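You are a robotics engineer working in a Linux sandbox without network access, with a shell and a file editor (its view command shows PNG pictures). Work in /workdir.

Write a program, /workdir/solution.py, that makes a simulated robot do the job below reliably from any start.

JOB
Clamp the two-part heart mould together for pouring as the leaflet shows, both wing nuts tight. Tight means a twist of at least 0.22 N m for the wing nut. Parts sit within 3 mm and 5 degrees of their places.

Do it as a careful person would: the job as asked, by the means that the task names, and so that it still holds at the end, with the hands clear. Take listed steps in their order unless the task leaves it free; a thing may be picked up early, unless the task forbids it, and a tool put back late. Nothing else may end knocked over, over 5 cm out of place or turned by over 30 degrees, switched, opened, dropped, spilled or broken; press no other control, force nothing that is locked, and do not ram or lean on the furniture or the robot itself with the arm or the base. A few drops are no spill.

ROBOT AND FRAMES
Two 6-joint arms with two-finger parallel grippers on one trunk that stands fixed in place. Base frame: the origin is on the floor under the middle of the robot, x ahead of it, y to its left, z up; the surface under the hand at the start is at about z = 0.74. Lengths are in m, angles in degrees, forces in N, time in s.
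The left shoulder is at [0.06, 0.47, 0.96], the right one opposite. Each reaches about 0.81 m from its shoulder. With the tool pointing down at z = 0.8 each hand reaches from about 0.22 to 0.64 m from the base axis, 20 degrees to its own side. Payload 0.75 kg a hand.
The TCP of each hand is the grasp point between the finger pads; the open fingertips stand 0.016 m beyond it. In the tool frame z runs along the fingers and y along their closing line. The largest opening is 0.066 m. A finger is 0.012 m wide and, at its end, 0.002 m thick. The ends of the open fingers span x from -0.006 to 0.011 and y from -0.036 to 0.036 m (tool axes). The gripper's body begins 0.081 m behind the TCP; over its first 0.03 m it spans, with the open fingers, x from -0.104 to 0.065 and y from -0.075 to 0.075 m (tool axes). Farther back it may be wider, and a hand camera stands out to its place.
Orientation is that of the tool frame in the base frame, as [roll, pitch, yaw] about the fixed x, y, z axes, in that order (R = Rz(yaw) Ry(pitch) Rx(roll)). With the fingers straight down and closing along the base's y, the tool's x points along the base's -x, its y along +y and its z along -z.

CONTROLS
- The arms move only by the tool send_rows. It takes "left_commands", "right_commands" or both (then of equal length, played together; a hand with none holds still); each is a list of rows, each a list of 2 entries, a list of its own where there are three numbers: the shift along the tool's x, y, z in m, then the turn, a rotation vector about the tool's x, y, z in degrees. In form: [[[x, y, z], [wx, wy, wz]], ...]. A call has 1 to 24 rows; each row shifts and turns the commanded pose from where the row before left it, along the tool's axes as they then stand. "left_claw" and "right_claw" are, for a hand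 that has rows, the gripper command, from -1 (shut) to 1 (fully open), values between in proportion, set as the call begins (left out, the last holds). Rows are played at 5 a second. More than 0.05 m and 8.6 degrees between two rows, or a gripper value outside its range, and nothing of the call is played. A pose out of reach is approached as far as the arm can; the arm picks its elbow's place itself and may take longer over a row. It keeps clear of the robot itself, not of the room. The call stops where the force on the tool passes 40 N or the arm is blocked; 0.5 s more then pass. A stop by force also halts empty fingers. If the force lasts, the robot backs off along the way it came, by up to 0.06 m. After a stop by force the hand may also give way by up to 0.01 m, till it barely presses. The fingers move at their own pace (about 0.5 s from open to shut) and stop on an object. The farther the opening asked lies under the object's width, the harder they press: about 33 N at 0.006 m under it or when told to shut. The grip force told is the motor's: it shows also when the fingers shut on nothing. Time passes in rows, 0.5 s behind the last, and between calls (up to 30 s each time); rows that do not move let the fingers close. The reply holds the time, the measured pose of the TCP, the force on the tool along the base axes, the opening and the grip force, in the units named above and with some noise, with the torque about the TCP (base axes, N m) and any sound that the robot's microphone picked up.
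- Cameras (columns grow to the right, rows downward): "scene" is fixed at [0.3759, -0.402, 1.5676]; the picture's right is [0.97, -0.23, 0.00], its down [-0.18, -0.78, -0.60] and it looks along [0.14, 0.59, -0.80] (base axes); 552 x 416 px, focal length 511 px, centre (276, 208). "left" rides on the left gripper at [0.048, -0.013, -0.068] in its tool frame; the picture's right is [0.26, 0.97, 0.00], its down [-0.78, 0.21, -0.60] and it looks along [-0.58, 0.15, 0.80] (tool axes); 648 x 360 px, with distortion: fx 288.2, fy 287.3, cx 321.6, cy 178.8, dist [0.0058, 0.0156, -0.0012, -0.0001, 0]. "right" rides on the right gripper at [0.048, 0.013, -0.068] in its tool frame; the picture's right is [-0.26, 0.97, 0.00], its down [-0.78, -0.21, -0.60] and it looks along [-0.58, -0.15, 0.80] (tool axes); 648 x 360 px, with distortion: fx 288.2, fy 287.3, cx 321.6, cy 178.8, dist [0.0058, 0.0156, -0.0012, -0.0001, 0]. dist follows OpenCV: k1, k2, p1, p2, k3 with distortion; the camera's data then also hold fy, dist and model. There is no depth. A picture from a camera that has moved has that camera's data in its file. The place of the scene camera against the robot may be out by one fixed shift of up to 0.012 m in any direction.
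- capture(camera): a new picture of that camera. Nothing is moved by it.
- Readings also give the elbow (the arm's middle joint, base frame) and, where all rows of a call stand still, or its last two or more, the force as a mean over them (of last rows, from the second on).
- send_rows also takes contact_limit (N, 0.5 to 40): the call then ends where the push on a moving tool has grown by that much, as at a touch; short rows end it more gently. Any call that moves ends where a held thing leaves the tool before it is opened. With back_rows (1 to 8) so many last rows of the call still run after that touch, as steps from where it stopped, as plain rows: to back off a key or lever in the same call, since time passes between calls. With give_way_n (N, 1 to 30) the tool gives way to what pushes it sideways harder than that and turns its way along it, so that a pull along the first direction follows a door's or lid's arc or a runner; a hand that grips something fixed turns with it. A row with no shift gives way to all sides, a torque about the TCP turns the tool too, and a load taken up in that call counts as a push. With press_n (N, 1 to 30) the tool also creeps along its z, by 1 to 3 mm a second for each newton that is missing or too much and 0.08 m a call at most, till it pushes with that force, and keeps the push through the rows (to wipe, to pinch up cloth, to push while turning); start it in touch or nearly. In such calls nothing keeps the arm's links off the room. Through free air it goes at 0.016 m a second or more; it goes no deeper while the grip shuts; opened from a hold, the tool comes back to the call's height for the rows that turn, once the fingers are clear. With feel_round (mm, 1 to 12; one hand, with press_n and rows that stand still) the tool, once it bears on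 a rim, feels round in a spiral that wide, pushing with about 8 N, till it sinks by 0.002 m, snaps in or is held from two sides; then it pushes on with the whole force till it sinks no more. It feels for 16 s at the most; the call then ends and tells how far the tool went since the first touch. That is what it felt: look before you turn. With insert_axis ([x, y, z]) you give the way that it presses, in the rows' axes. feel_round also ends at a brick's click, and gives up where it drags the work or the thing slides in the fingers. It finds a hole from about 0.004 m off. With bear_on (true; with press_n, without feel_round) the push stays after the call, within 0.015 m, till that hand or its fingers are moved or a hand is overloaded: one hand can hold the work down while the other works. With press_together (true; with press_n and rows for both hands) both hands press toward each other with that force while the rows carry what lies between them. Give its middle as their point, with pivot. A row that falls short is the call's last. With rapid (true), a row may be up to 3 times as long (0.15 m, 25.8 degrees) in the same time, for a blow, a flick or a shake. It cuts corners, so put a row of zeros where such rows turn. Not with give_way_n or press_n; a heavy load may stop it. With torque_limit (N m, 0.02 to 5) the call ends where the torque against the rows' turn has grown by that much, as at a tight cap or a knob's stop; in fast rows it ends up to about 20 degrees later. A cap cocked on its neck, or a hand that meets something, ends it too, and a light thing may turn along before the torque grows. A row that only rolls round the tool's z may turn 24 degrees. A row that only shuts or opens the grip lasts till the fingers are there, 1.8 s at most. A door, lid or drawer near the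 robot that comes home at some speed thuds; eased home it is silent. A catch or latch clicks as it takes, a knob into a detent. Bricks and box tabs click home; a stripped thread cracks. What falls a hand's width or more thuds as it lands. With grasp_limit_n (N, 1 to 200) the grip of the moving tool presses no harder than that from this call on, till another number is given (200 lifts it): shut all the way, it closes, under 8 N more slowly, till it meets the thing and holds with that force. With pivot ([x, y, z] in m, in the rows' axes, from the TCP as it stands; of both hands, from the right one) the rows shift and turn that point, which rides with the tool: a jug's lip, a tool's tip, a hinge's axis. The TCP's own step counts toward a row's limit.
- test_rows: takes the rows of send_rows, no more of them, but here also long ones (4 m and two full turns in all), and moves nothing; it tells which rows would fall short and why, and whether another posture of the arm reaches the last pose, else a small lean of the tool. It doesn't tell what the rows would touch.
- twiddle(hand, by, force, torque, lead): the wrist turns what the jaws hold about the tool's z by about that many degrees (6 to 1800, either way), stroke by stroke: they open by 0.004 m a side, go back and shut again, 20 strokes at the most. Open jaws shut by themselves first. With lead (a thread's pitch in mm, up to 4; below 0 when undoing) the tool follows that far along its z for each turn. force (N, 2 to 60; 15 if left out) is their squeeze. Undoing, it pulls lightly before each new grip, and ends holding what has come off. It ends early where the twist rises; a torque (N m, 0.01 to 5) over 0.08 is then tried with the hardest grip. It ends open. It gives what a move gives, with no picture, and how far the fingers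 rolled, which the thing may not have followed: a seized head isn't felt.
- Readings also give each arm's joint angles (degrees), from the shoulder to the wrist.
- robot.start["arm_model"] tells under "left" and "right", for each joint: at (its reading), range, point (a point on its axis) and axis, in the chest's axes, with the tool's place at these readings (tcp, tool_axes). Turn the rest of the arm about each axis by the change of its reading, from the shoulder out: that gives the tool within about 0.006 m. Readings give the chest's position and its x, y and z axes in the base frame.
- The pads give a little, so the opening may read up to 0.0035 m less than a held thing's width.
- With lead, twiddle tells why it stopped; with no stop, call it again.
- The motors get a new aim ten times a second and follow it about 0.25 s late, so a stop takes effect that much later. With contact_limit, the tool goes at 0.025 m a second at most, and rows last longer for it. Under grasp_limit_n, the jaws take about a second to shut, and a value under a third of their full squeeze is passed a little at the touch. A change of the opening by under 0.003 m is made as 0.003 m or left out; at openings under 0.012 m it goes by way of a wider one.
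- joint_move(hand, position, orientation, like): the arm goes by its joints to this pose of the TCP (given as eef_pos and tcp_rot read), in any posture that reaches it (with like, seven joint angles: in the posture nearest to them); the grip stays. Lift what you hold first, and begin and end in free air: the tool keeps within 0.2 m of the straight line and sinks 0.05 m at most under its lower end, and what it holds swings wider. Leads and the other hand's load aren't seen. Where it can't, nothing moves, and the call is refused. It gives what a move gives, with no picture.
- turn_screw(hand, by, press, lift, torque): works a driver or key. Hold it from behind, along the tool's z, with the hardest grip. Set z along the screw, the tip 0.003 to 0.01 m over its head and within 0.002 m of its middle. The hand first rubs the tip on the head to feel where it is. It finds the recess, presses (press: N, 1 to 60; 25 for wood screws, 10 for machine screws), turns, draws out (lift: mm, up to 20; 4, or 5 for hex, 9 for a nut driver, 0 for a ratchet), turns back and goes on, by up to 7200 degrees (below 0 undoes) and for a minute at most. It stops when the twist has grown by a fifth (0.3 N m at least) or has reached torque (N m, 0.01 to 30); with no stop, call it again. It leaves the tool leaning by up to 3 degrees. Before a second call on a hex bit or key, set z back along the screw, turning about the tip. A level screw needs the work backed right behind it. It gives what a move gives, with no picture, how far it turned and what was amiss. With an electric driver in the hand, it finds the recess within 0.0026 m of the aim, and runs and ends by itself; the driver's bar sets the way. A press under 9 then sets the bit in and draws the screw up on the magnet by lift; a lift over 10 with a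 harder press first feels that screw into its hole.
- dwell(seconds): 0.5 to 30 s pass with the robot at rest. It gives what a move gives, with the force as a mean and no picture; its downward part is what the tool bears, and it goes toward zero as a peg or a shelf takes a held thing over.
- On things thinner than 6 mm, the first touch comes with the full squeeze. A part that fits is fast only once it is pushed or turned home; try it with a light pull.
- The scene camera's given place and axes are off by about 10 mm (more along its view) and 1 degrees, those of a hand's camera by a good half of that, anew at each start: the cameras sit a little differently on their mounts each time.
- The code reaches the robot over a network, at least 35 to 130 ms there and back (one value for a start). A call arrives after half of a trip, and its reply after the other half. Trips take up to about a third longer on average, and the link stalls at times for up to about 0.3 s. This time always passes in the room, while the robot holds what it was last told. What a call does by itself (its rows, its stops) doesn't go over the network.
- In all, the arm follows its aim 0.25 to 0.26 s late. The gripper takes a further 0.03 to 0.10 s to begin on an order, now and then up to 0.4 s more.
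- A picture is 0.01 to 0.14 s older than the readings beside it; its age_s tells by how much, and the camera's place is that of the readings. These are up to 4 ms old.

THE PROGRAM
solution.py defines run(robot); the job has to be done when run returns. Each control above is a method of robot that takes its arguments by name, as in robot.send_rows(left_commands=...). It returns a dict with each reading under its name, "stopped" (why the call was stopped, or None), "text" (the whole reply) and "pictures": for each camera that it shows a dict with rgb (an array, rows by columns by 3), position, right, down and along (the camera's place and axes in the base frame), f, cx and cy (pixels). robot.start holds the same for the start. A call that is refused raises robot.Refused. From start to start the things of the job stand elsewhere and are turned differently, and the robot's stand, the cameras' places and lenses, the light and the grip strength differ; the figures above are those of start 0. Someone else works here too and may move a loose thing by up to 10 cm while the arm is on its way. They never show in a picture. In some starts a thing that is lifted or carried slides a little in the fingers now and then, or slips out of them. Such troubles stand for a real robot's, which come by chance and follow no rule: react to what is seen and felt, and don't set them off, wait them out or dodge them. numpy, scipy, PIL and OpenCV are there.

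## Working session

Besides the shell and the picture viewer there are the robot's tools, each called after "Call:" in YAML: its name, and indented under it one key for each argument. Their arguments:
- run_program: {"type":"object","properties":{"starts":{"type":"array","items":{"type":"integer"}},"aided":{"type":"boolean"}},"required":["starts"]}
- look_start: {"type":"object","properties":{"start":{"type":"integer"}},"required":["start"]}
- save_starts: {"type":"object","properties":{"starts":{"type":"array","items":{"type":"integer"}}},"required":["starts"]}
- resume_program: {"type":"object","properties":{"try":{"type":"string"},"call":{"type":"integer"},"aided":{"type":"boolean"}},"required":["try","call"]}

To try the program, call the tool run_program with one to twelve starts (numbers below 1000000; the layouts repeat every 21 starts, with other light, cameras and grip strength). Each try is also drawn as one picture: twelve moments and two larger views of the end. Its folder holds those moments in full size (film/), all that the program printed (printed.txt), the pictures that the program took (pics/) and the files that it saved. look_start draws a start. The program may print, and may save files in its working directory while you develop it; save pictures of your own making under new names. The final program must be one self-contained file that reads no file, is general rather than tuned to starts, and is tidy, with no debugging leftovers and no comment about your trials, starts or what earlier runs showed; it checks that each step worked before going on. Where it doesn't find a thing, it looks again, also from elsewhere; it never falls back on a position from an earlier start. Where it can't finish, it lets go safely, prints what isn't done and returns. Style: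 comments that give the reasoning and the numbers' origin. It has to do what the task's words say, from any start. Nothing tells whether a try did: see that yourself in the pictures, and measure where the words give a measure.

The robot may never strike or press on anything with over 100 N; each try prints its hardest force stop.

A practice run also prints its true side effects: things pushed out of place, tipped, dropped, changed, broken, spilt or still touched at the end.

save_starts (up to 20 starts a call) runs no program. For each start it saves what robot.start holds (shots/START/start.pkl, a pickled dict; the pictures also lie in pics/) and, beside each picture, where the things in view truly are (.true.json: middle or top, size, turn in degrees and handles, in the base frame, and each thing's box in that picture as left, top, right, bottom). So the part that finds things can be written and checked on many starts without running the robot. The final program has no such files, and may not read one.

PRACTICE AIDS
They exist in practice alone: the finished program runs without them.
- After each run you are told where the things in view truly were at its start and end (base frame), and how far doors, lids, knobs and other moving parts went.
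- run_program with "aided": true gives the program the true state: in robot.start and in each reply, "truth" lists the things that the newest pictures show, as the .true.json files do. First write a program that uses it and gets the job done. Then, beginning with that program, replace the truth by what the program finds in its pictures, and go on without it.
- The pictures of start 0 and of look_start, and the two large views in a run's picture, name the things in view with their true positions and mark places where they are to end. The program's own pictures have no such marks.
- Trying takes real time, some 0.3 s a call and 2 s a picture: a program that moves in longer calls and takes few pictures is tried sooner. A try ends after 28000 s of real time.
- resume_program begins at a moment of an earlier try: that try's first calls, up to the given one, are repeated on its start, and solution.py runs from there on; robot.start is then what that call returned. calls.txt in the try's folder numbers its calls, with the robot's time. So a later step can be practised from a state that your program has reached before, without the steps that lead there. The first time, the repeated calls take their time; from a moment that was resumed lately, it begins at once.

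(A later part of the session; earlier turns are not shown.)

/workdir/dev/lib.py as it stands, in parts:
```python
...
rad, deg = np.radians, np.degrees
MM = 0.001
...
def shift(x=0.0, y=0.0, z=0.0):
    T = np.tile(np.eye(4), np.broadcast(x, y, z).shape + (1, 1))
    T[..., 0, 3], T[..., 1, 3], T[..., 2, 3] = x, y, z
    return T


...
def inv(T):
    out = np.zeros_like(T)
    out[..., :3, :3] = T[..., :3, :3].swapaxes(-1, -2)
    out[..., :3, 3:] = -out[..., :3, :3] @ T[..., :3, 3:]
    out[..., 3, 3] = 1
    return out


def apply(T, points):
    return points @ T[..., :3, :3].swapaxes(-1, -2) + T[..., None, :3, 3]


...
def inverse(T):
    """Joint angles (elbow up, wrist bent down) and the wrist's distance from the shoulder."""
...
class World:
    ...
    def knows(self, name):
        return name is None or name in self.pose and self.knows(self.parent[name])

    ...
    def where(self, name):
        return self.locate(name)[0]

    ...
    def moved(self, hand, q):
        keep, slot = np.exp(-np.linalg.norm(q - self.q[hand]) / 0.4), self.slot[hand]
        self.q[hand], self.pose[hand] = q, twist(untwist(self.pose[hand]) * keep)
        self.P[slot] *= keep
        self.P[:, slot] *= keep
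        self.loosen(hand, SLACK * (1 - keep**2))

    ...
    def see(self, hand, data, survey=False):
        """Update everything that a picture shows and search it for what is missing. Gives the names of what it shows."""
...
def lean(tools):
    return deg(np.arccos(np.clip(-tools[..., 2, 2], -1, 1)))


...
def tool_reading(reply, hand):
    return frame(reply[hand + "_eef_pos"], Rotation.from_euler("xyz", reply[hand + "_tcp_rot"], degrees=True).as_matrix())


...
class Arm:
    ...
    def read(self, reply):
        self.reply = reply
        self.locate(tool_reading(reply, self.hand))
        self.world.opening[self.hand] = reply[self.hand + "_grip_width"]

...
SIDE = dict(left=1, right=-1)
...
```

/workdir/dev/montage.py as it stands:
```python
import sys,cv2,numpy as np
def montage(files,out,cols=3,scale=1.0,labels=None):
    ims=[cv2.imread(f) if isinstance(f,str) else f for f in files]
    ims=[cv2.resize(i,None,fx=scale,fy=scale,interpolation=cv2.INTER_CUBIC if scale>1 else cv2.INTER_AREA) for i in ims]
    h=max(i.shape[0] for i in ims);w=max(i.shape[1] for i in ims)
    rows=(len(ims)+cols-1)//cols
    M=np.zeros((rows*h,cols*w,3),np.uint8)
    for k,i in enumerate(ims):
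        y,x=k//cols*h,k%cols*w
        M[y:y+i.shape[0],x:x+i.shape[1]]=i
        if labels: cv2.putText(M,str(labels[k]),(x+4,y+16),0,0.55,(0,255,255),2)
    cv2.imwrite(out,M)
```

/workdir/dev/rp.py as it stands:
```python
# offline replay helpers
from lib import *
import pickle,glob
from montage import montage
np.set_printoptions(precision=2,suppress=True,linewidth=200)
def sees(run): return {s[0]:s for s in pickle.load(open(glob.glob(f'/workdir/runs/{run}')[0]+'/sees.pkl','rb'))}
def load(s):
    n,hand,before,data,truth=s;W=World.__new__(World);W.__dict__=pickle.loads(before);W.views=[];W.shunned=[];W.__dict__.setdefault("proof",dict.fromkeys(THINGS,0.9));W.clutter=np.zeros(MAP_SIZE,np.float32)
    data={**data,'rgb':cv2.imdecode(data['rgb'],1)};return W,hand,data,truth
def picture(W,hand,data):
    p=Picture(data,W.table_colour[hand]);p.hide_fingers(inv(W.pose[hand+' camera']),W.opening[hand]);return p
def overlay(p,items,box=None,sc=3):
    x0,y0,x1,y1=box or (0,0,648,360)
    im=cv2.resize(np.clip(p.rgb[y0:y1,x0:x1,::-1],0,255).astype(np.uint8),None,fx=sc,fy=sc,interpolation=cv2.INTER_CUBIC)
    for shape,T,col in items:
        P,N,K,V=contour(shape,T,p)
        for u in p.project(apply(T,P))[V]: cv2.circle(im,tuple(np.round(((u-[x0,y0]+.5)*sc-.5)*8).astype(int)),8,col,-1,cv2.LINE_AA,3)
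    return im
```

```bash
cd /workdir/dev; export OMP_NUM_THREADS=1; cat > t1.py <<'E'
# all nut grasps: nut pose (tilt, roll), grasp, tip position in the tool at the grip, width
from rp import *
import re
for d in sorted(glob.glob('/workdir/runs/03[679]_start*')):
    run=d.split('/')[-1];L=open(d+'/out.txt').read().split('\n');ev=[];r=None
    for l in L:
        w=l.split()
        if len(w)>2 and w[1]=='route': r=l if w[2]=='nut' else None
        if len(w)>2 and w[1]=='see': ls=int(w[0])
        if len(w)>2 and w[1]=='width' and r: ev.append((ls,int(w[0]),float(w[2]),r))
    if not ev: continue
    S=sees(run);log={e[0]:e for e in pickle.load(open(d+'/log.pkl','rb'))}
    for ls,n,wd,r in ev:
        w=r.split();name='nut '+w[3];hand=w[4]
        W,h,data,t=load(S[ls]);W.see(h,data)
        if not W.knows(name): continue
        T=W.where(name);rep=log[n-1][3]
        W.moved(h,inverse(inv(shift(.06,.47*SIDE[h],.96))@tool_reading(rep,h))[0])
        X=inv(W.where(h))@T;tips=apply(X,np.array([[19,0,15],[-19,0,15]])*MM)*1e3
        tips=tips[np.argsort(tips[:,1])]
        print(run,n,h[0],f'w {wd*1e3:4.1f} tilt {deg(np.arccos(T[2,2])):4.0f} roll {deg(np.arcsin(T[2,0])):3.0f} lean {lean(W.where(h)):3.0f}',w[6][0],'g',w[-1],tips[0].round(1),tips[1].round(1))
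E
python3 t1.py > t1.txt; sort -k5,5n t1.txt | head -24; echo; awk '$7>60' t1.txt | sort -k5,5n | tail -n +20 | awk 'NR%4==0'; wc -l t1.txt
```

```text
036_start117 343 r w  0.0 tilt   90 roll  18 lean  45 F g 45.0 [ -0.7 -18.2   7. ] [ 7.7 17.8 15.8]
037_start128 625 r w  0.0 tilt   90 roll  19 lean  16 F g 75.0 [  2.2 -17.8   4.2] [ 5.3 18.3 15.8]
037_start138 477 r w  0.0 tilt   90 roll -18 lean  45 F g 45.0 [  7.4 -18.8  15.7] [-0.9 17.4  7.6]
039_start162 374 r w  0.0 tilt   90 roll -18 lean  25 F g 65.0 [  5.4 -17.8  15.9] [ 0.4 18.3  4.9]
039_start166 406 r w  0.0 tilt   91 roll -20 lean  31 F g 60.0 [  6.6 -17.9   6.3] [ 0.1 17.8 17.4]
037_start133 505 r w 11.0 tilt   90 roll   1 lean  20 T g 90.0 [-16.7  -7.4  18.1] [19.1 -7.4  5.4]
037_start128 532 r w 11.5 tilt   90 roll  -0 lean   0 T g 90.0 [-15.1   6.7   9.2] [22.9  6.8  9.1]
036_start105 520 r w 13.0 tilt   90 roll  -1 lean  30 T g 96.0 [-10.2 -11.2   4.2] [22.2 -3.2 22.3]
039_start168 516 r w 31.4 tilt   90 roll  -0 lean  30 T g 111.0 [ -0.6 -13.1   9. ] [21.8 14.9 21.5]
039_start175 476 r w 31.4 tilt   90 roll   1 lean  20 T g 104.0 [ 22.5 -13.3  18.2] [-2.  14.6  9.9]
037_start136 440 l w 36.1 tilt    0 roll  -0 lean   5 F g 5.0 [  2.8 -20.2   5.5] [ 2.9 17.8  6.2]
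037_start127 485 l w 36.2 tilt   90 roll  18 lean  25 F g 65.0 [  0.8 -18.5   6. ] [ 5.8 17.6 16.8]
037_start142 635 r w 36.3 tilt   91 roll  18 lean  26 F g 65.0 [  0.2 -17.7   5.2] [ 5.1 18.5 15.8]
039_start168 581 l w 36.3 tilt   90 roll  18 lean  25 F g 65.0 [  0.7 -17.3   5.2] [ 5.9 18.7 16.1]
036_start105 610 l w 36.4 tilt   90 roll -18 lean  25 F g 65.0 [  6.1 -17.6  15.9] [ 1.1 18.4  4.9]
036_start110 368 r w 36.5 tilt   90 roll -18 lean  25 F g 65.0 [  6.5 -18.2  16.2] [ 1.3 17.8  5.2]
037_start127 538 l w 36.5 tilt   90 roll  18 lean  25 F g 65.0 [  0.4 -17.5   6.2] [ 5.6 18.6 16.8]
037_start144 523 l w 36.5 tilt   90 roll  19 lean  26 F g 65.0 [  0.8 -18.4   5. ] [ 6.  17.6 16. ]
039_start179 549 r w 36.5 tilt   90 roll  18 lean  25 F g 65.0 [  1.2 -17.6   5.6] [ 6.2 18.5 16.5]
036_start117 368 r w 36.8 tilt   91 roll -18 lean  46 F g 45.0 [  7.7 -17.3  15.9] [-0.8 18.7  7.4]
037_start131 336 r w 36.9 tilt   90 roll  18 lean  26 F g 65.0 [  0.9 -17.9   5.5] [ 5.9 18.2 16.2]
039_start175 508 r w 37.0 tilt   90 roll -19 lean  25 F g 65.0 [  5.8 -17.5  16.6] [ 0.5 18.5  5.6]
036_start110 334 r w 37.2 tilt   90 roll   0 lean  35 T g 124.0 [ 10.1 -18.4  15.4] [ 3.7 18.8 11.3]
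037_start142 597 r w 37.2 tilt   90 roll  -0 lean  25 T g 114.0 [  9.3 -18.8  13.8] [ 2.4 18.4 10. ]

037_start142 597 r w 37.2 tilt   90 roll  -0 lean  25 T g 114.0 [  9.3 -18.8  13.8] [ 2.4 18.4 10. ]
037_start127 315 r w 37.4 tilt   90 roll   2 lean  30 F g 60.0 [  3.7 -18.9  12.3] [ 4.2 19.1 11. ]
037_start128 597 r w 37.4 tilt  117 roll  -1 lean   2 F g 115.0 [  2.  -18.7  11.7] [ 2.6 19.3 12.5]
036_start113 300 r w 37.5 tilt   90 roll   0 lean  35 F g 55.0 [  3.5 -18.8  10.5] [ 3.7 19.2 10.6]
037_start138 449 r w 37.5 tilt   90 roll  -0 lean   1 F g 90.0 [  3.  -19.   10.7] [ 3.  19.  10.4]
039_start153 429 r w 37.5 tilt   90 roll  -0 lean  30 F g 60.0 [  3.4 -19.7  10.9] [ 3.5 18.3 11. ]
036_start105 367 l w 37.6 tilt   90 roll   0 lean  20 F g 70.0 [  2.6 -18.5  10.7] [ 2.7 19.5 10.5]
036_start107 249 r w 37.6 tilt   90 roll  -0 lean  20 F g 70.0 [  3.4 -19.2  10.3] [ 3.2 18.8 10.3]
036_start125 304 r w 37.6 tilt   90 roll  -0 lean  15 F g 75.0 [  3.6 -18.4  10.7] [ 3.5 19.6 10.9]
037_start144 336 l w 37.6 tilt   90 roll   1 lean  25 F g 65.0 [  2.8 -19.3  10. ] [ 3.  18.7 10.4]
037_start131 505 r w 37.7 tilt   90 roll   1 lean  26 F g 65.0 [  3.1 -18.2  10.7] [ 3.5 19.8 11. ]
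037_start145 606 r w 37.7 tilt   90 roll   0 lean  25 F g 65.0 [  3.2 -18.3  10.7] [ 3.2 19.7 10.7]
039_start156 373 r w 37.7 tilt   90 roll   0 lean  36 F g 55.0 [  4.  -18.9  10.2] [ 4.1 19.1 10.6]
039_start162 346 r w 37.7 tilt   90 roll  -0 lean   5 F g 95.0 [  3.8 -18.9  11.1] [ 3.8 19.1 11.1]
039_start168 372 l w 37.7 tilt   90 roll  -0 lean  20 F g 70.0 [  3.7 -19.   10.7] [ 3.7 19.  10.5]
036_start115 257 r w 37.8 tilt   90 roll  -0 lean  25 F g 65.0 [  3.3 -18.1  11. ] [ 3.3 19.9 10.8]
039_start166 381 r w 38.0 tilt   90 roll   0 lean  25 F g 65.0 [  3.  -19.4  11.1] [ 3.  18.6 11.1]
154 t1.txt
```

```bash
cd /workdir/dev; wc -l src/*.py; cat src/g_job.py
```

```text
   129 src/a_geom.py
   116 src/b_models.py
   243 src/c_vision.py
   467 src/d_world.py
   293 src/e_plan.py
   245 src/f_arm.py
   457 src/g_job.py
  1950 total


# ---------------------------------------------------------------- the job

ASTRIDE, CLEAR = 0.022, 0.052  # openings that pass round a nut's hub, and round its wings
IDLE = 43  # degrees that the fingers turn, from astride the wings, until their edges meet them
# The last joint trails its command by 7 degrees for each N m, which measures a twist better than the torque reading.
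SNUG, TIGHT = 1.5, 3.0  # about 0.2 and 0.4 N m
# Fewest and most wriggles at a seat. Bar and funnel can stick a little short of it, too little to feel,
# but a funnel that is dragged far wedges itself in, and a pin swings round in the fingers.
WRIGGLES = dict(bar=(6, 14), funnel=(3, 5), pin=(0, 2))
# The leaflet's order: (what is done, the part, how far it is turned if it's a nut). The first nut waits just
# over the bar and both are made snug before either is tightened, so that the bar stays level.
STEPS = [("lay the pink half in the fence", "pink", {}), ("set the first pin", "pin 1", {}), ("set the second pin", "pin 2", {}),
         ("lay the blue half on", "blue", {}), ("lay the bar on", "bar", {}),
         ("run the first nut down", "nut 1", dict(gap=0.6 * MM)), ("run the second nut down", "nut 2", dict(lag=SNUG)),
         ("tighten the first nut", "nut 1", dict(lag=TIGHT)), ("tighten the second nut", "nut 2", dict(lag=TIGHT)),
         ("set the funnel in", "funnel", {})]
SIDE = dict(left=1, right=-1)
# x, y, z, yaw and pitch of the left hand for pictures of its half of the table. The right hand mirrors them.
SURVEY = [(0.26, 0.27, 1.0, -60, -10), (0.46, 0.26, 1.0, -60, -10), (0.36, 0.14, 1.0, 15, -10)]


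class Unfinished(Exception):
    """The job can't be finished."""


class Job:
    def __init__(self, robot):
        self.world = World({h: shoulder_of(robot.start, h) for h in HANDS}, {h: mount_of(robot.start, h) for h in HANDS})
        self.arms = {hand: Arm(robot, self.world, hand) for hand in HANDS}
        self.parked, self.todo, self.route, self.surveyed = set(), list(STEPS), None, False

    # ------------------------------------------------------------ looking

    def park(self, hand):
        if hand not in self.parked:
            self.arms[hand].travel(pointing_down(0.27, 0.43 * SIDE[hand], 1.02, 0))
            self.parked.add(hand)

    def use(self, hand):
        """One hand works at a time, while the other waits out of its way."""
        self.park(HANDS[hand == "left"])
        self.parked.discard(hand)
        return self.arms[hand]

    def viewpoint(self, place, distance, hands=HANDS, turned=0):
        """A hand and its pose for a picture of a place. `turned` picks another side to look from."""
        world, options = self.world, []
        relief, (yaw, slant) = Relief(world), rad(grid(np.arange(0, 360, 15), np.arange(18, 56, 9))).T
        for hand in hands:
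            cameras = shift(*place) @ turn(2, yaw) @ turn(0, np.pi + slant) @ shift(z=-distance)
            tools = cameras @ inv(world.pose[hand + " camera"])
            cost = strain(world, hand, tools) + (lean(tools) / 40) ** 2 + ((deg(slant) - 25) / 20) ** 2
            cost += 2 * (turned > 0) * np.cos(yaw - 2.1 * turned) + 5 * (world.held(hand) is not None)
            cost[relief.gap_in_passing(tools, WIDEST, np.zeros((0, 3))) < 0.02] = np.inf
            options.append((cost.min(), hand, tools[cost.argmin()]))
        cost, hand, tool = min(options, key=lambda option: option[0])
        return (hand, tool) if np.isfinite(cost) else None

    def look_from(self, hand, tool, survey=False):
        arm = self.use(hand)
        arm.travel(tool)
        if not self.world.held(hand):
            arm.grip(WIDEST)
        return arm.look(survey)

    def survey(self, needed):
        """Look the table over until these things are found: where one was last, from high up, then from close by.

        The first survey finds all parts and takes all the high views, to map what else stands about.
        """
        world = self.world

        def missing():
            return [name for name in (needed if self.surveyed else THINGS[:-1]) if not world.knows(name)]

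        if self.surveyed and not missing():
            return
        views = [self.viewpoint([*T[:2, 3], TABLE + 0.02], 0.26) for name, T in world.last.items() if name not in world.pose]
        views += [(hand, pointing_down(x, y * SIDE[hand], z, yaw * SIDE[hand], pitch))
                  for hand in HANDS[::-1] for x, y, z, yaw, pitch in SURVEY]
        closer = (self.viewpoint([x, y, TABLE], 0.24, turned=turned)
                  for turned in (0, 1) for y in (-0.1, -0.28, 0.08, 0.26, -0.42, 0.42) for x in (0.62, 0.46, 0.3))
        for k, view in enumerate(itertools.chain(views, closer)):
            if k == len(views) + 18:
                world.doubted.clear()
            if not missing() and (self.surveyed or k >= len(views)):
                break
            if view:
                with contextlib.suppress(Refusal):
                    self.look_from(*view, survey=True)
            if k == len(views) - 1:
                world.chart()
        world.chart()
        if missing():
            raise Unfinished("can't find " + ", ".join(missing()))
        self.surveyed = True

    def confirm(self, name):
        """Look at a thing from up to three sides. Where none shows it, it counts as lost."""
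        place = apply(self.world.where(name), shape_of(name).middle[None])[0]
        for turned in range(3):
            view = self.viewpoint(place, 0.15 + shape_of(name).radius, turned=turned)
            if view and name in self.look_from(*view):
                return
            if not self.world.knows(name):
                break
        self.world.doubt(name)
        raise Trouble(f"{name} is not where it was")

    # ------------------------------------------------------------ picking and placing

    def place_of(self, name):
        return self.world.where(SEATS[name].host) @ SEATS[name].pose

    def placed(self, name):
        """Within 2.5 mm and 3 degrees of its place, which leaves a margin to the 3 mm and 5 degrees allowed."""
        if not self.world.knows(name) or self.world.parent[name] != SEATS[name].host:
            return False
        off = inv(SEATS[name].pose) @ self.world.pose[name]
        askew = off[2, 2] if kind_of(name) in ROUND + ("nut",) else min(off[2, 2], abs(off[0, 0]))
        if name in NUTS:  # the thread will right a loose nut, and take it lower
            return np.linalg.norm(off[:2, 3]) < 0.002 and -0.009 < off[2, 3] < 0.0025 and askew > np.cos(rad(9))
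        return np.linalg.norm(off[:2, 3]) < 0.0025 and -0.0035 < off[2, 3] < 0.0015 and askew > np.cos(rad(3))

    def approach(self, arm, route):
        """Bring the hand to 30 mm from its grasp, with two looks on the way. Gives the grasp's pose by those."""
        name = route.name
        planned = goal = route.pose() @ route.grasp
        arm.grip(route.opening)
        for back in (0.075, 0.03):
            arm.travel(goal @ shift(z=-back))
            if name not in arm.look():
                self.world.shunned.append((arm.hand, arm.q))
                raise Trouble(f"{name} does not show")
            goal = route.pose() @ route.grasp
            if np.linalg.norm(difference(goal, planned) * [1, 1, 1, 0.08, 0.08, 0.08]) > 0.018:
                raise Trouble(f"{name} has moved")
        return goal

    def drag(self, arm, route):
        goal = self.approach(arm, route)
        arm.advance(raised(goal, 0.007), PADS, DOWN, 0.012, 0.003)
        arm.align(goal, PADS, DOWN, 0.0015)
        arm.advance(raised(goal, -0.005), PADS, DOWN, 0.004, nudges=0)
        start = raised(goal, arm.miss(goal, PADS)[2] - 0.003)  # the soft joints turn these 3 mm into some 3 N
        for share in np.linspace(0.2, 1, 5):
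            arm.goto(arm.joints(shift(*route.pull * share) @ start))
            note("  drag", arm.miss(shift(*route.pull * share) @ goal, PADS)[:3] / MM, arm.reply[arm.hand + "_contact_force"])  #D
        arm.withdraw(-DOWN, [0.008, 0.04])
        self.world.put(route.name, None, route.end, 4 * SHOVED)
        arm.grip(WIDEST)
        arm.look()
        self.confirm(route.name)

    def take(self, arm, route):
        world, name = self.world, route.name
        world.pose[name] = world.pose[name] @ inv(route.pose()) @ route.best_turn(route.pose(), route.grasp)[0]
        goal = self.approach(arm, route)
        way, small = goal[:3, 2], route.kind in ("pin", "nut", "funnel")
        arm.advance(goal @ shift(z=-0.016), PADS, way, 0.02, 0.003)
        arm.align(goal, PADS, way, 0.0012 if small else 0.002)
        arm.advance(goal, PADS, way, 0.006)
        arm.align(goal, PADS, way, 0.0009 if small else 0.002)
        arm.grip(0)
        low, high = route.grip.width
        note("width", arm.width)  #D
        route.origin = world.where(name)
        if low < arm.width < high:
            world.clamp(name, arm.hand)
        elif route.rough and 0.008 < arm.width < WIDEST - 0.001:
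            world.attach(name, arm.hand)
            world.loosen(name, ASKEW)
        else:
            world.loosen(name, SHOVED)
            world.shunned.append((arm.hand, arm.q))
            self.let_go(arm, route.opening)
            raise Trouble(f"missed {name}")
        route.width = arm.width
        arm.withdraw(-DOWN, [0.003, 0.016, 0.04] if route.kind == "pin" else [0.004, 0.035])

    def let_go(self, arm, opening):
        arm.grip(opening)
        arm.withdraw(-arm.tool[:3, 2], [0.004, 0.025, 0.06])

    def inspect(self, arm, route):
        """A picture tells how the part sits in the fingers now, and where its place is."""
        shifted = abs(arm.width - route.width) > 0.0025
        if shifted:
            route.width, route.rough = arm.width, True
            self.world.loosen(route.name, 4 * ASKEW)
        arm.look()
        if shifted:
            raise Trouble(f"{route.name} has shifted in the fingers")

    def set_down(self, arm, route, pose, rest):
        """Leave a part on the table, for a better grip or for the other hand."""
        world, name = self.world, route.name
        arm.travel(raised(pose @ inv(world.pose[name]), 0.035))
        self.inspect(arm, route)
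        goal, point = pose @ inv(world.pose[name]), world.pose[name][:3, 3]
        arm.advance(raised(goal, 0.008), point, DOWN, 0.015, 0.003)
        arm.advance(goal, point, DOWN, 0.004, 0.0005)
        world.put(name, None, shift(*np.r_[arm.miss(goal, point)[:2], 0]) @ rest, SHOVED / 4)
        self.let_go(arm, route.opening)
        if name not in arm.look() and world.knows(name):  # it has come to rest in another way
            world.forget(name)

    def insert(self, arm, route, pose):
        world, name, seat = self.world, route.name, SEATS[route.name]
        turned = seat.pose @ inv(route.goals[0]) @ pose
        underside = np.outer([-1, 1], [seat.length, 0, 0])
        # The funnel has to pass the bar's hole and then the blue half's, which may lie 2 mm apart.
        aside = middle = (world.where("blue") - world.where("bar"))[:2, 3] / 3 if name == "funnel" else np.zeros(2)

        def target():
            if not world.knows(seat.host):
                raise Trouble(f"{seat.host} is not where it was")
            return shift(*aside) @ world.where(seat.host) @ turned @ inv(world.pose[name]), world.pose[name][:3, 3]

        arm.travel(raised(target()[0], max(seat.entry, STUD_TOP * MM + TABLE - pose[2, 3] if seat.length else 0) + 0.025))
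        self.inspect(arm, route)
        for attempt in range(4):
            if attempt and route.kind not in ("pin", "nut"):  # the others hide their places, so they are tried to each side
                aside = middle + turn(2, 2.1 * attempt + route.tries)[:2, 0] * (0.002 if seat.length else 0.001)
            goal, point = target()
            arm.advance(raised(goal, seat.entry + 0.009), point, DOWN, 0.02, 0.003)
            self.inspect(arm, route)
            goal, point = target()
            arm.advance(raised(goal, seat.entry + 0.003), point, DOWN, 0.004, 0.0015)
            arm.align(goal, point, DOWN, 0.0007, seat.length)
            left = arm.settle(goal, point, seat.length, min(0.65 * seat.entry, 0.0033), *WRIGGLES.get(route.kind, (0, 14)))
            if name in NUTS and abs(arm.width - route.width) > 0.0025:  # its stud has twisted it round, and holds it now
                break
            # A long part that lands on one end turns in the fingers, so the tool's height alone may deceive.
            self.inspect(arm, route)
            goal, point = target()
            proud = apply(inv(self.place_of(name)) @ world.where(name), underside)[:, 2].max()
            note("left", round(left / MM, 1), "proud", round(proud / MM, 1))  #D
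            if proud < min(0.82 * seat.entry, 0.0042):  # a seated part reads 0 to 3 mm high while the arm presses on it
                break
            arm.withdraw(-DOWN, [0.003, seat.entry + 0.016 - arm.miss(goal, point)[2]])
        else:
            raise Trouble(f"{name} does not go in")
        # Counting a nut's turns tells its height better than pictures do, so they aren't let change it.
        unsure = spread([seat.play, seat.play, dict(bar=1.5, funnel=2, nut=0).get(route.kind, 0.2)], [0.4, 0.4, 12 if name in NUTS else 0.5])
        world.put(name, seat.host, turned if name in NUTS else seat.pose, unsure)
        self.let_go(arm, route.opening)
        if name not in arm.look() or name == "funnel":  # its height only shows from a second side
            self.confirm(name)
        note("placed?", name, self.placed(name), untwist(inv(seat.pose) @ world.pose[name]) / [MM, MM, MM, *rad([1, 1, 1])])  #D

    def pick(self, name):
        self.route = route = Route(self.world, name, self.place_of(name))
        note("route", name, route.hand, round(route.cost, 1), route.rough, (route.grasp[:3, 3] / MM).round(), lean(route.grasp).round())  #D
        if not np.isfinite(route.cost):
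            self.world.doubt(name)
            raise Trouble(f"{name} is out of reach")
        arm = self.use(route.hand)
        if SEATS[name].length and route.direct:
            # A slab in the hand hides its place, so the empty hand looks at it first, from the posture it will have there.
            arm.travel(raised(route.best_turn(route.goals, route.grasp)[0] @ route.grasp, 0.085))
            arm.look()
        if route.pull is None:
            self.take(arm, route)
            self.inspect(arm, route)
        else:
            self.drag(arm, route)

    def carrying(self):
        return self.route is not None and self.world.held(self.route.hand) is not None

    def put(self, aside=False):
        """Take the part in the hand to its seat, or a step on the way there. After two failures it gets a new grip."""
        route, arm = self.route, self.use(self.route.hand)
        if route.tries and self.world.knows(SEATS[route.name].host):
            route.lead_to(self.place_of(route.name))
        route.tries += 1
        pose, rest = route.destination(aside or route.tries > 2)
        note("destination", pose[:3, 3].round(3), rest is None)  #D
        if rest is None:
            self.insert(arm, route, pose)
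        else:
            self.set_down(arm, route, pose, rest)

    # ------------------------------------------------------------ turning the nuts

    def station(self, name):
        """The hand that turns a nut, and its pose on the base with the last joint at zero.

        That joint's axis runs through the middle of the wings, and the fingertips stay 6.5 mm over
        the bar, or more where the hand has to lean for the reach.
        """
        world, options = self.world, []
        side, slant = rad(grid(np.arange(0, 360, 15), np.arange(0, 21, 2))).T
        tools = self.place_of(name) @ shift(z=10 * MM) @ turn(2, side) @ turn(1, np.pi - slant) @ shift(z=-(6 + 7 * np.sin(slant)) * MM)
        for hand in HANDS:
            unrolled = tools @ turn(2, -world.joints_for(hand, tools)[0][:, 5])
            cost = strain(world, hand, unrolled) + (deg(slant) / 8) ** 2 + 0.5 * (hand in self.parked)
            options.append((cost.min(), hand, inv(world.where("base")) @ unrolled[cost.argmin()]))
        cost, hand, station = min(options, key=lambda option: option[0])
        note("station", name, hand, round(cost, 1), lean(station).round())  #D
        if not np.isfinite(cost):
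            raise Unfinished(f"{name} can't be reached on its stud")
        return hand, station

    def screw(self, name, gap=-np.inf, lag=SNUG):
        """Run a nut down until it is `gap` over the bar or resists with that `lag` of the last joint.

        The fingers don't grip it, as the hand can't keep to its axis: astride the hub, they push
        the wings round with their edges, half a turn at a stroke.
        """
        world, (hand, station) = self.world, self.station(name)
        arm, unseen = self.use(hand), 0

        def astride():
            wings = (inv(station) @ world.pose[name])[:2, 0]
            start = (deg(np.arctan2(wings[1], wings[0])) + 165) % 180 - 165
            return start, world.where("base") @ station @ turn(2, rad(start))

        arm.grip(CLEAR)
        arm.travel(astride()[1] @ shift(z=-0.04))
        if name not in arm.look() or not self.placed(name):
            raise Trouble(f"{name} is not on its stud")
        goal = astride()[1]
        arm.advance(goal, np.zeros(3), goal[:3, 2], 0.012, 0.002)
        # While the hand rolls, the other joints creep to the middle of their friction bands.
        trim = rad([0, 0.12, 0.1, 0, 0, 0])
        for _ in range(28):
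            start, goal = astride()
            q = arm.joints(goal)
            command = q + arm.band(q)[0] + trim
            arm.aim(command)
            trim[:5] = np.clip(trim + 0.3 * (q - arm.q), -rad(0.6), rad(0.6))[:5]
            unseen = 0 if name in arm.look() else unseen + 1
            if unseen > 3 or not self.placed(name):
                raise Trouble(f"{name} is not on its stud")
            height = world.pose[name][2, 3] - BAR_TOP
            way = min((height - gap) / PITCH * 360, 180, 165 - IDLE - start)
            note("stroke", round(start), "gap", round(height / MM, 2), arm.miss(goal, np.zeros(3))[:3] / MM)  #D
            if way < 40:
                break
            resists = self.stroke(arm, command, start + IDLE, start + IDLE + way, lag, height < 0.0015)
            turned = max(deg(arm.q[5]) - start - IDLE, 0)
            world.pose[name] = raised(world.pose[name], -PITCH * turned / 360) @ turn(2, -rad(turned))
            world.loosen(name, SPUN / 16)
            if not np.allclose(arm.command[:5], command[:5]) or resists:  # a stop has cleared the command
                arm.aim(np.r_[command[:5], arm.q[5] - rad(10)])
            if resists and height < 0.003:
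                break
            if resists:
                raise Trouble(f"{name} binds on its way down")
            arm.grip(CLEAR)
        else:
            raise Trouble(f"{name} does not go down")
        self.let_go(arm, CLEAR)

    def stroke(self, arm, command, touch, end, lag, slowly):
        """One push of the wings, between two angles of the last joint. Gives whether they came to resist with that lag."""
        # A stop acts 0.25 s late and the twist grows by 0.014 N m a degree, so a nut near its seat is turned slowly.
        ends = [touch - 15, *np.arange(touch + 85, end, 100), end] if slowly else [end]
        for k, angle in enumerate(ends):
            ran = arm.roll(angle - deg(arm.command[5]), ASTRIDE, 5 if k else 23, torque_limit=0.2)
            note("  rolled", ran, deg(arm.q[5]).round(1), deg(arm.command[5] - arm.q[5]).round(1), arm.width, arm.reply[arm.hand + "_ft_torque"])  #D
            if not ran:
                break
        if ran or "left the tool" in arm.reply["stopped"]:  # that stop comes from a wing sliding off a finger
            return False
        angle, trails = deg(arm.q[5]), [0]
        for _ in range(50):
            if angle > 164 or np.less(trails, 1.1).sum() > 4:
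                break
            if arm.aim(np.r_[command[:5], rad(angle + 5)]):
                angle += 5
                trails.append(angle - deg(arm.q[5]))
                note("  step", round(angle), round(trails[-1], 1), arm.width, arm.reply[arm.hand + "_ft_torque"])  #D
            # The nut sticks and slips, so the last two steps count together.
            if np.mean(trails[-2:]) > lag or trails[-1] > 1.5 * lag:
                return True
        return False

    # ------------------------------------------------------------ the steps

    def due(self, name):
        """The part to work on for a step: an earlier one that has come out, if nothing covers it yet."""
        top = max([seat.layer for other, seat in SEATS.items() if self.placed(other)], default=0)
        return next(other for other, seat in SEATS.items() if other == name or seat.layer >= top and not self.placed(other))

    def recover(self, name):
        """Get the working hand clear, and find out where the part and the mould are now."""
        for hand in set(HANDS) - self.parked:
            arm = self.arms[hand]
            if self.world.held(hand):
                arm.withdraw(-DOWN, [0.004, 0.03])
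            else:  # the fingers may still pinch what has slipped out of them
                self.let_go(arm, max(arm.width, 0.024))
        for thing in (name, self.world.stack()[-1]):
            if self.world.knows(thing) and not self.carrying():
                self.confirm(thing)

    def step(self, name, **turning):
        """Fit a part, and turn it if it's a nut. After any trouble, look again and go on from what shows."""
        part, shaken = name, False
        for _ in range(18):
            try:
                if shaken:
                    self.recover(part)
                self.survey(["base"])
                part = self.world.watched = self.due(name)
                self.survey([SEATS[part].host, part])
                if self.placed(part) and not self.carrying():
                    return turning and self.screw(name, **turning)
                if not self.carrying():
                    self.pick(part)
                if self.carrying():
                    self.put(aside=self.route.name != part)
                shaken = False
            except Trouble as trouble:
                note("TROUBLE", trouble)  #D
                shaken = True
        raise Unfinished(f"{name} can't be fitted")

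    def assemble(self):
        while self.todo:
            label, name, turning = self.todo[0]
            checkpoint(self, label)  #D
            self.step(name, **turning)
            del self.todo[0]

    def leave(self):
        """Set down what a hand still holds, and take both hands clear of the work."""
        for attempt in range(6):
            try:
                if self.carrying() and attempt < 3:
                    self.put(aside=True)
                elif self.carrying():  # no free spot is within reach, so it goes straight down onto what is there
                    arm, name = self.arms[self.route.hand], self.route.name
                    arm.advance(raised(arm.tool, TABLE - arm.tool[2, 3]), PADS, DOWN, 0.004, nudges=0)
                    self.world.forget(name)
                    self.let_go(arm, WIDEST)
                for hand in HANDS:
                    self.park(hand)
                return
            except Trouble as trouble:
                print(f"While clearing the hands: {trouble}.")


def run(robot):
    job = Job(robot)
    try:
        job.assemble()
        print("The mould is clamped, both nuts are tight and the funnel is in.")
    except Unfinished as reason:
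        print(f"Stopped: {reason}. Not done: {', '.join(label for label, *_ in job.todo)}.")
    finally:
        job.leave()
```

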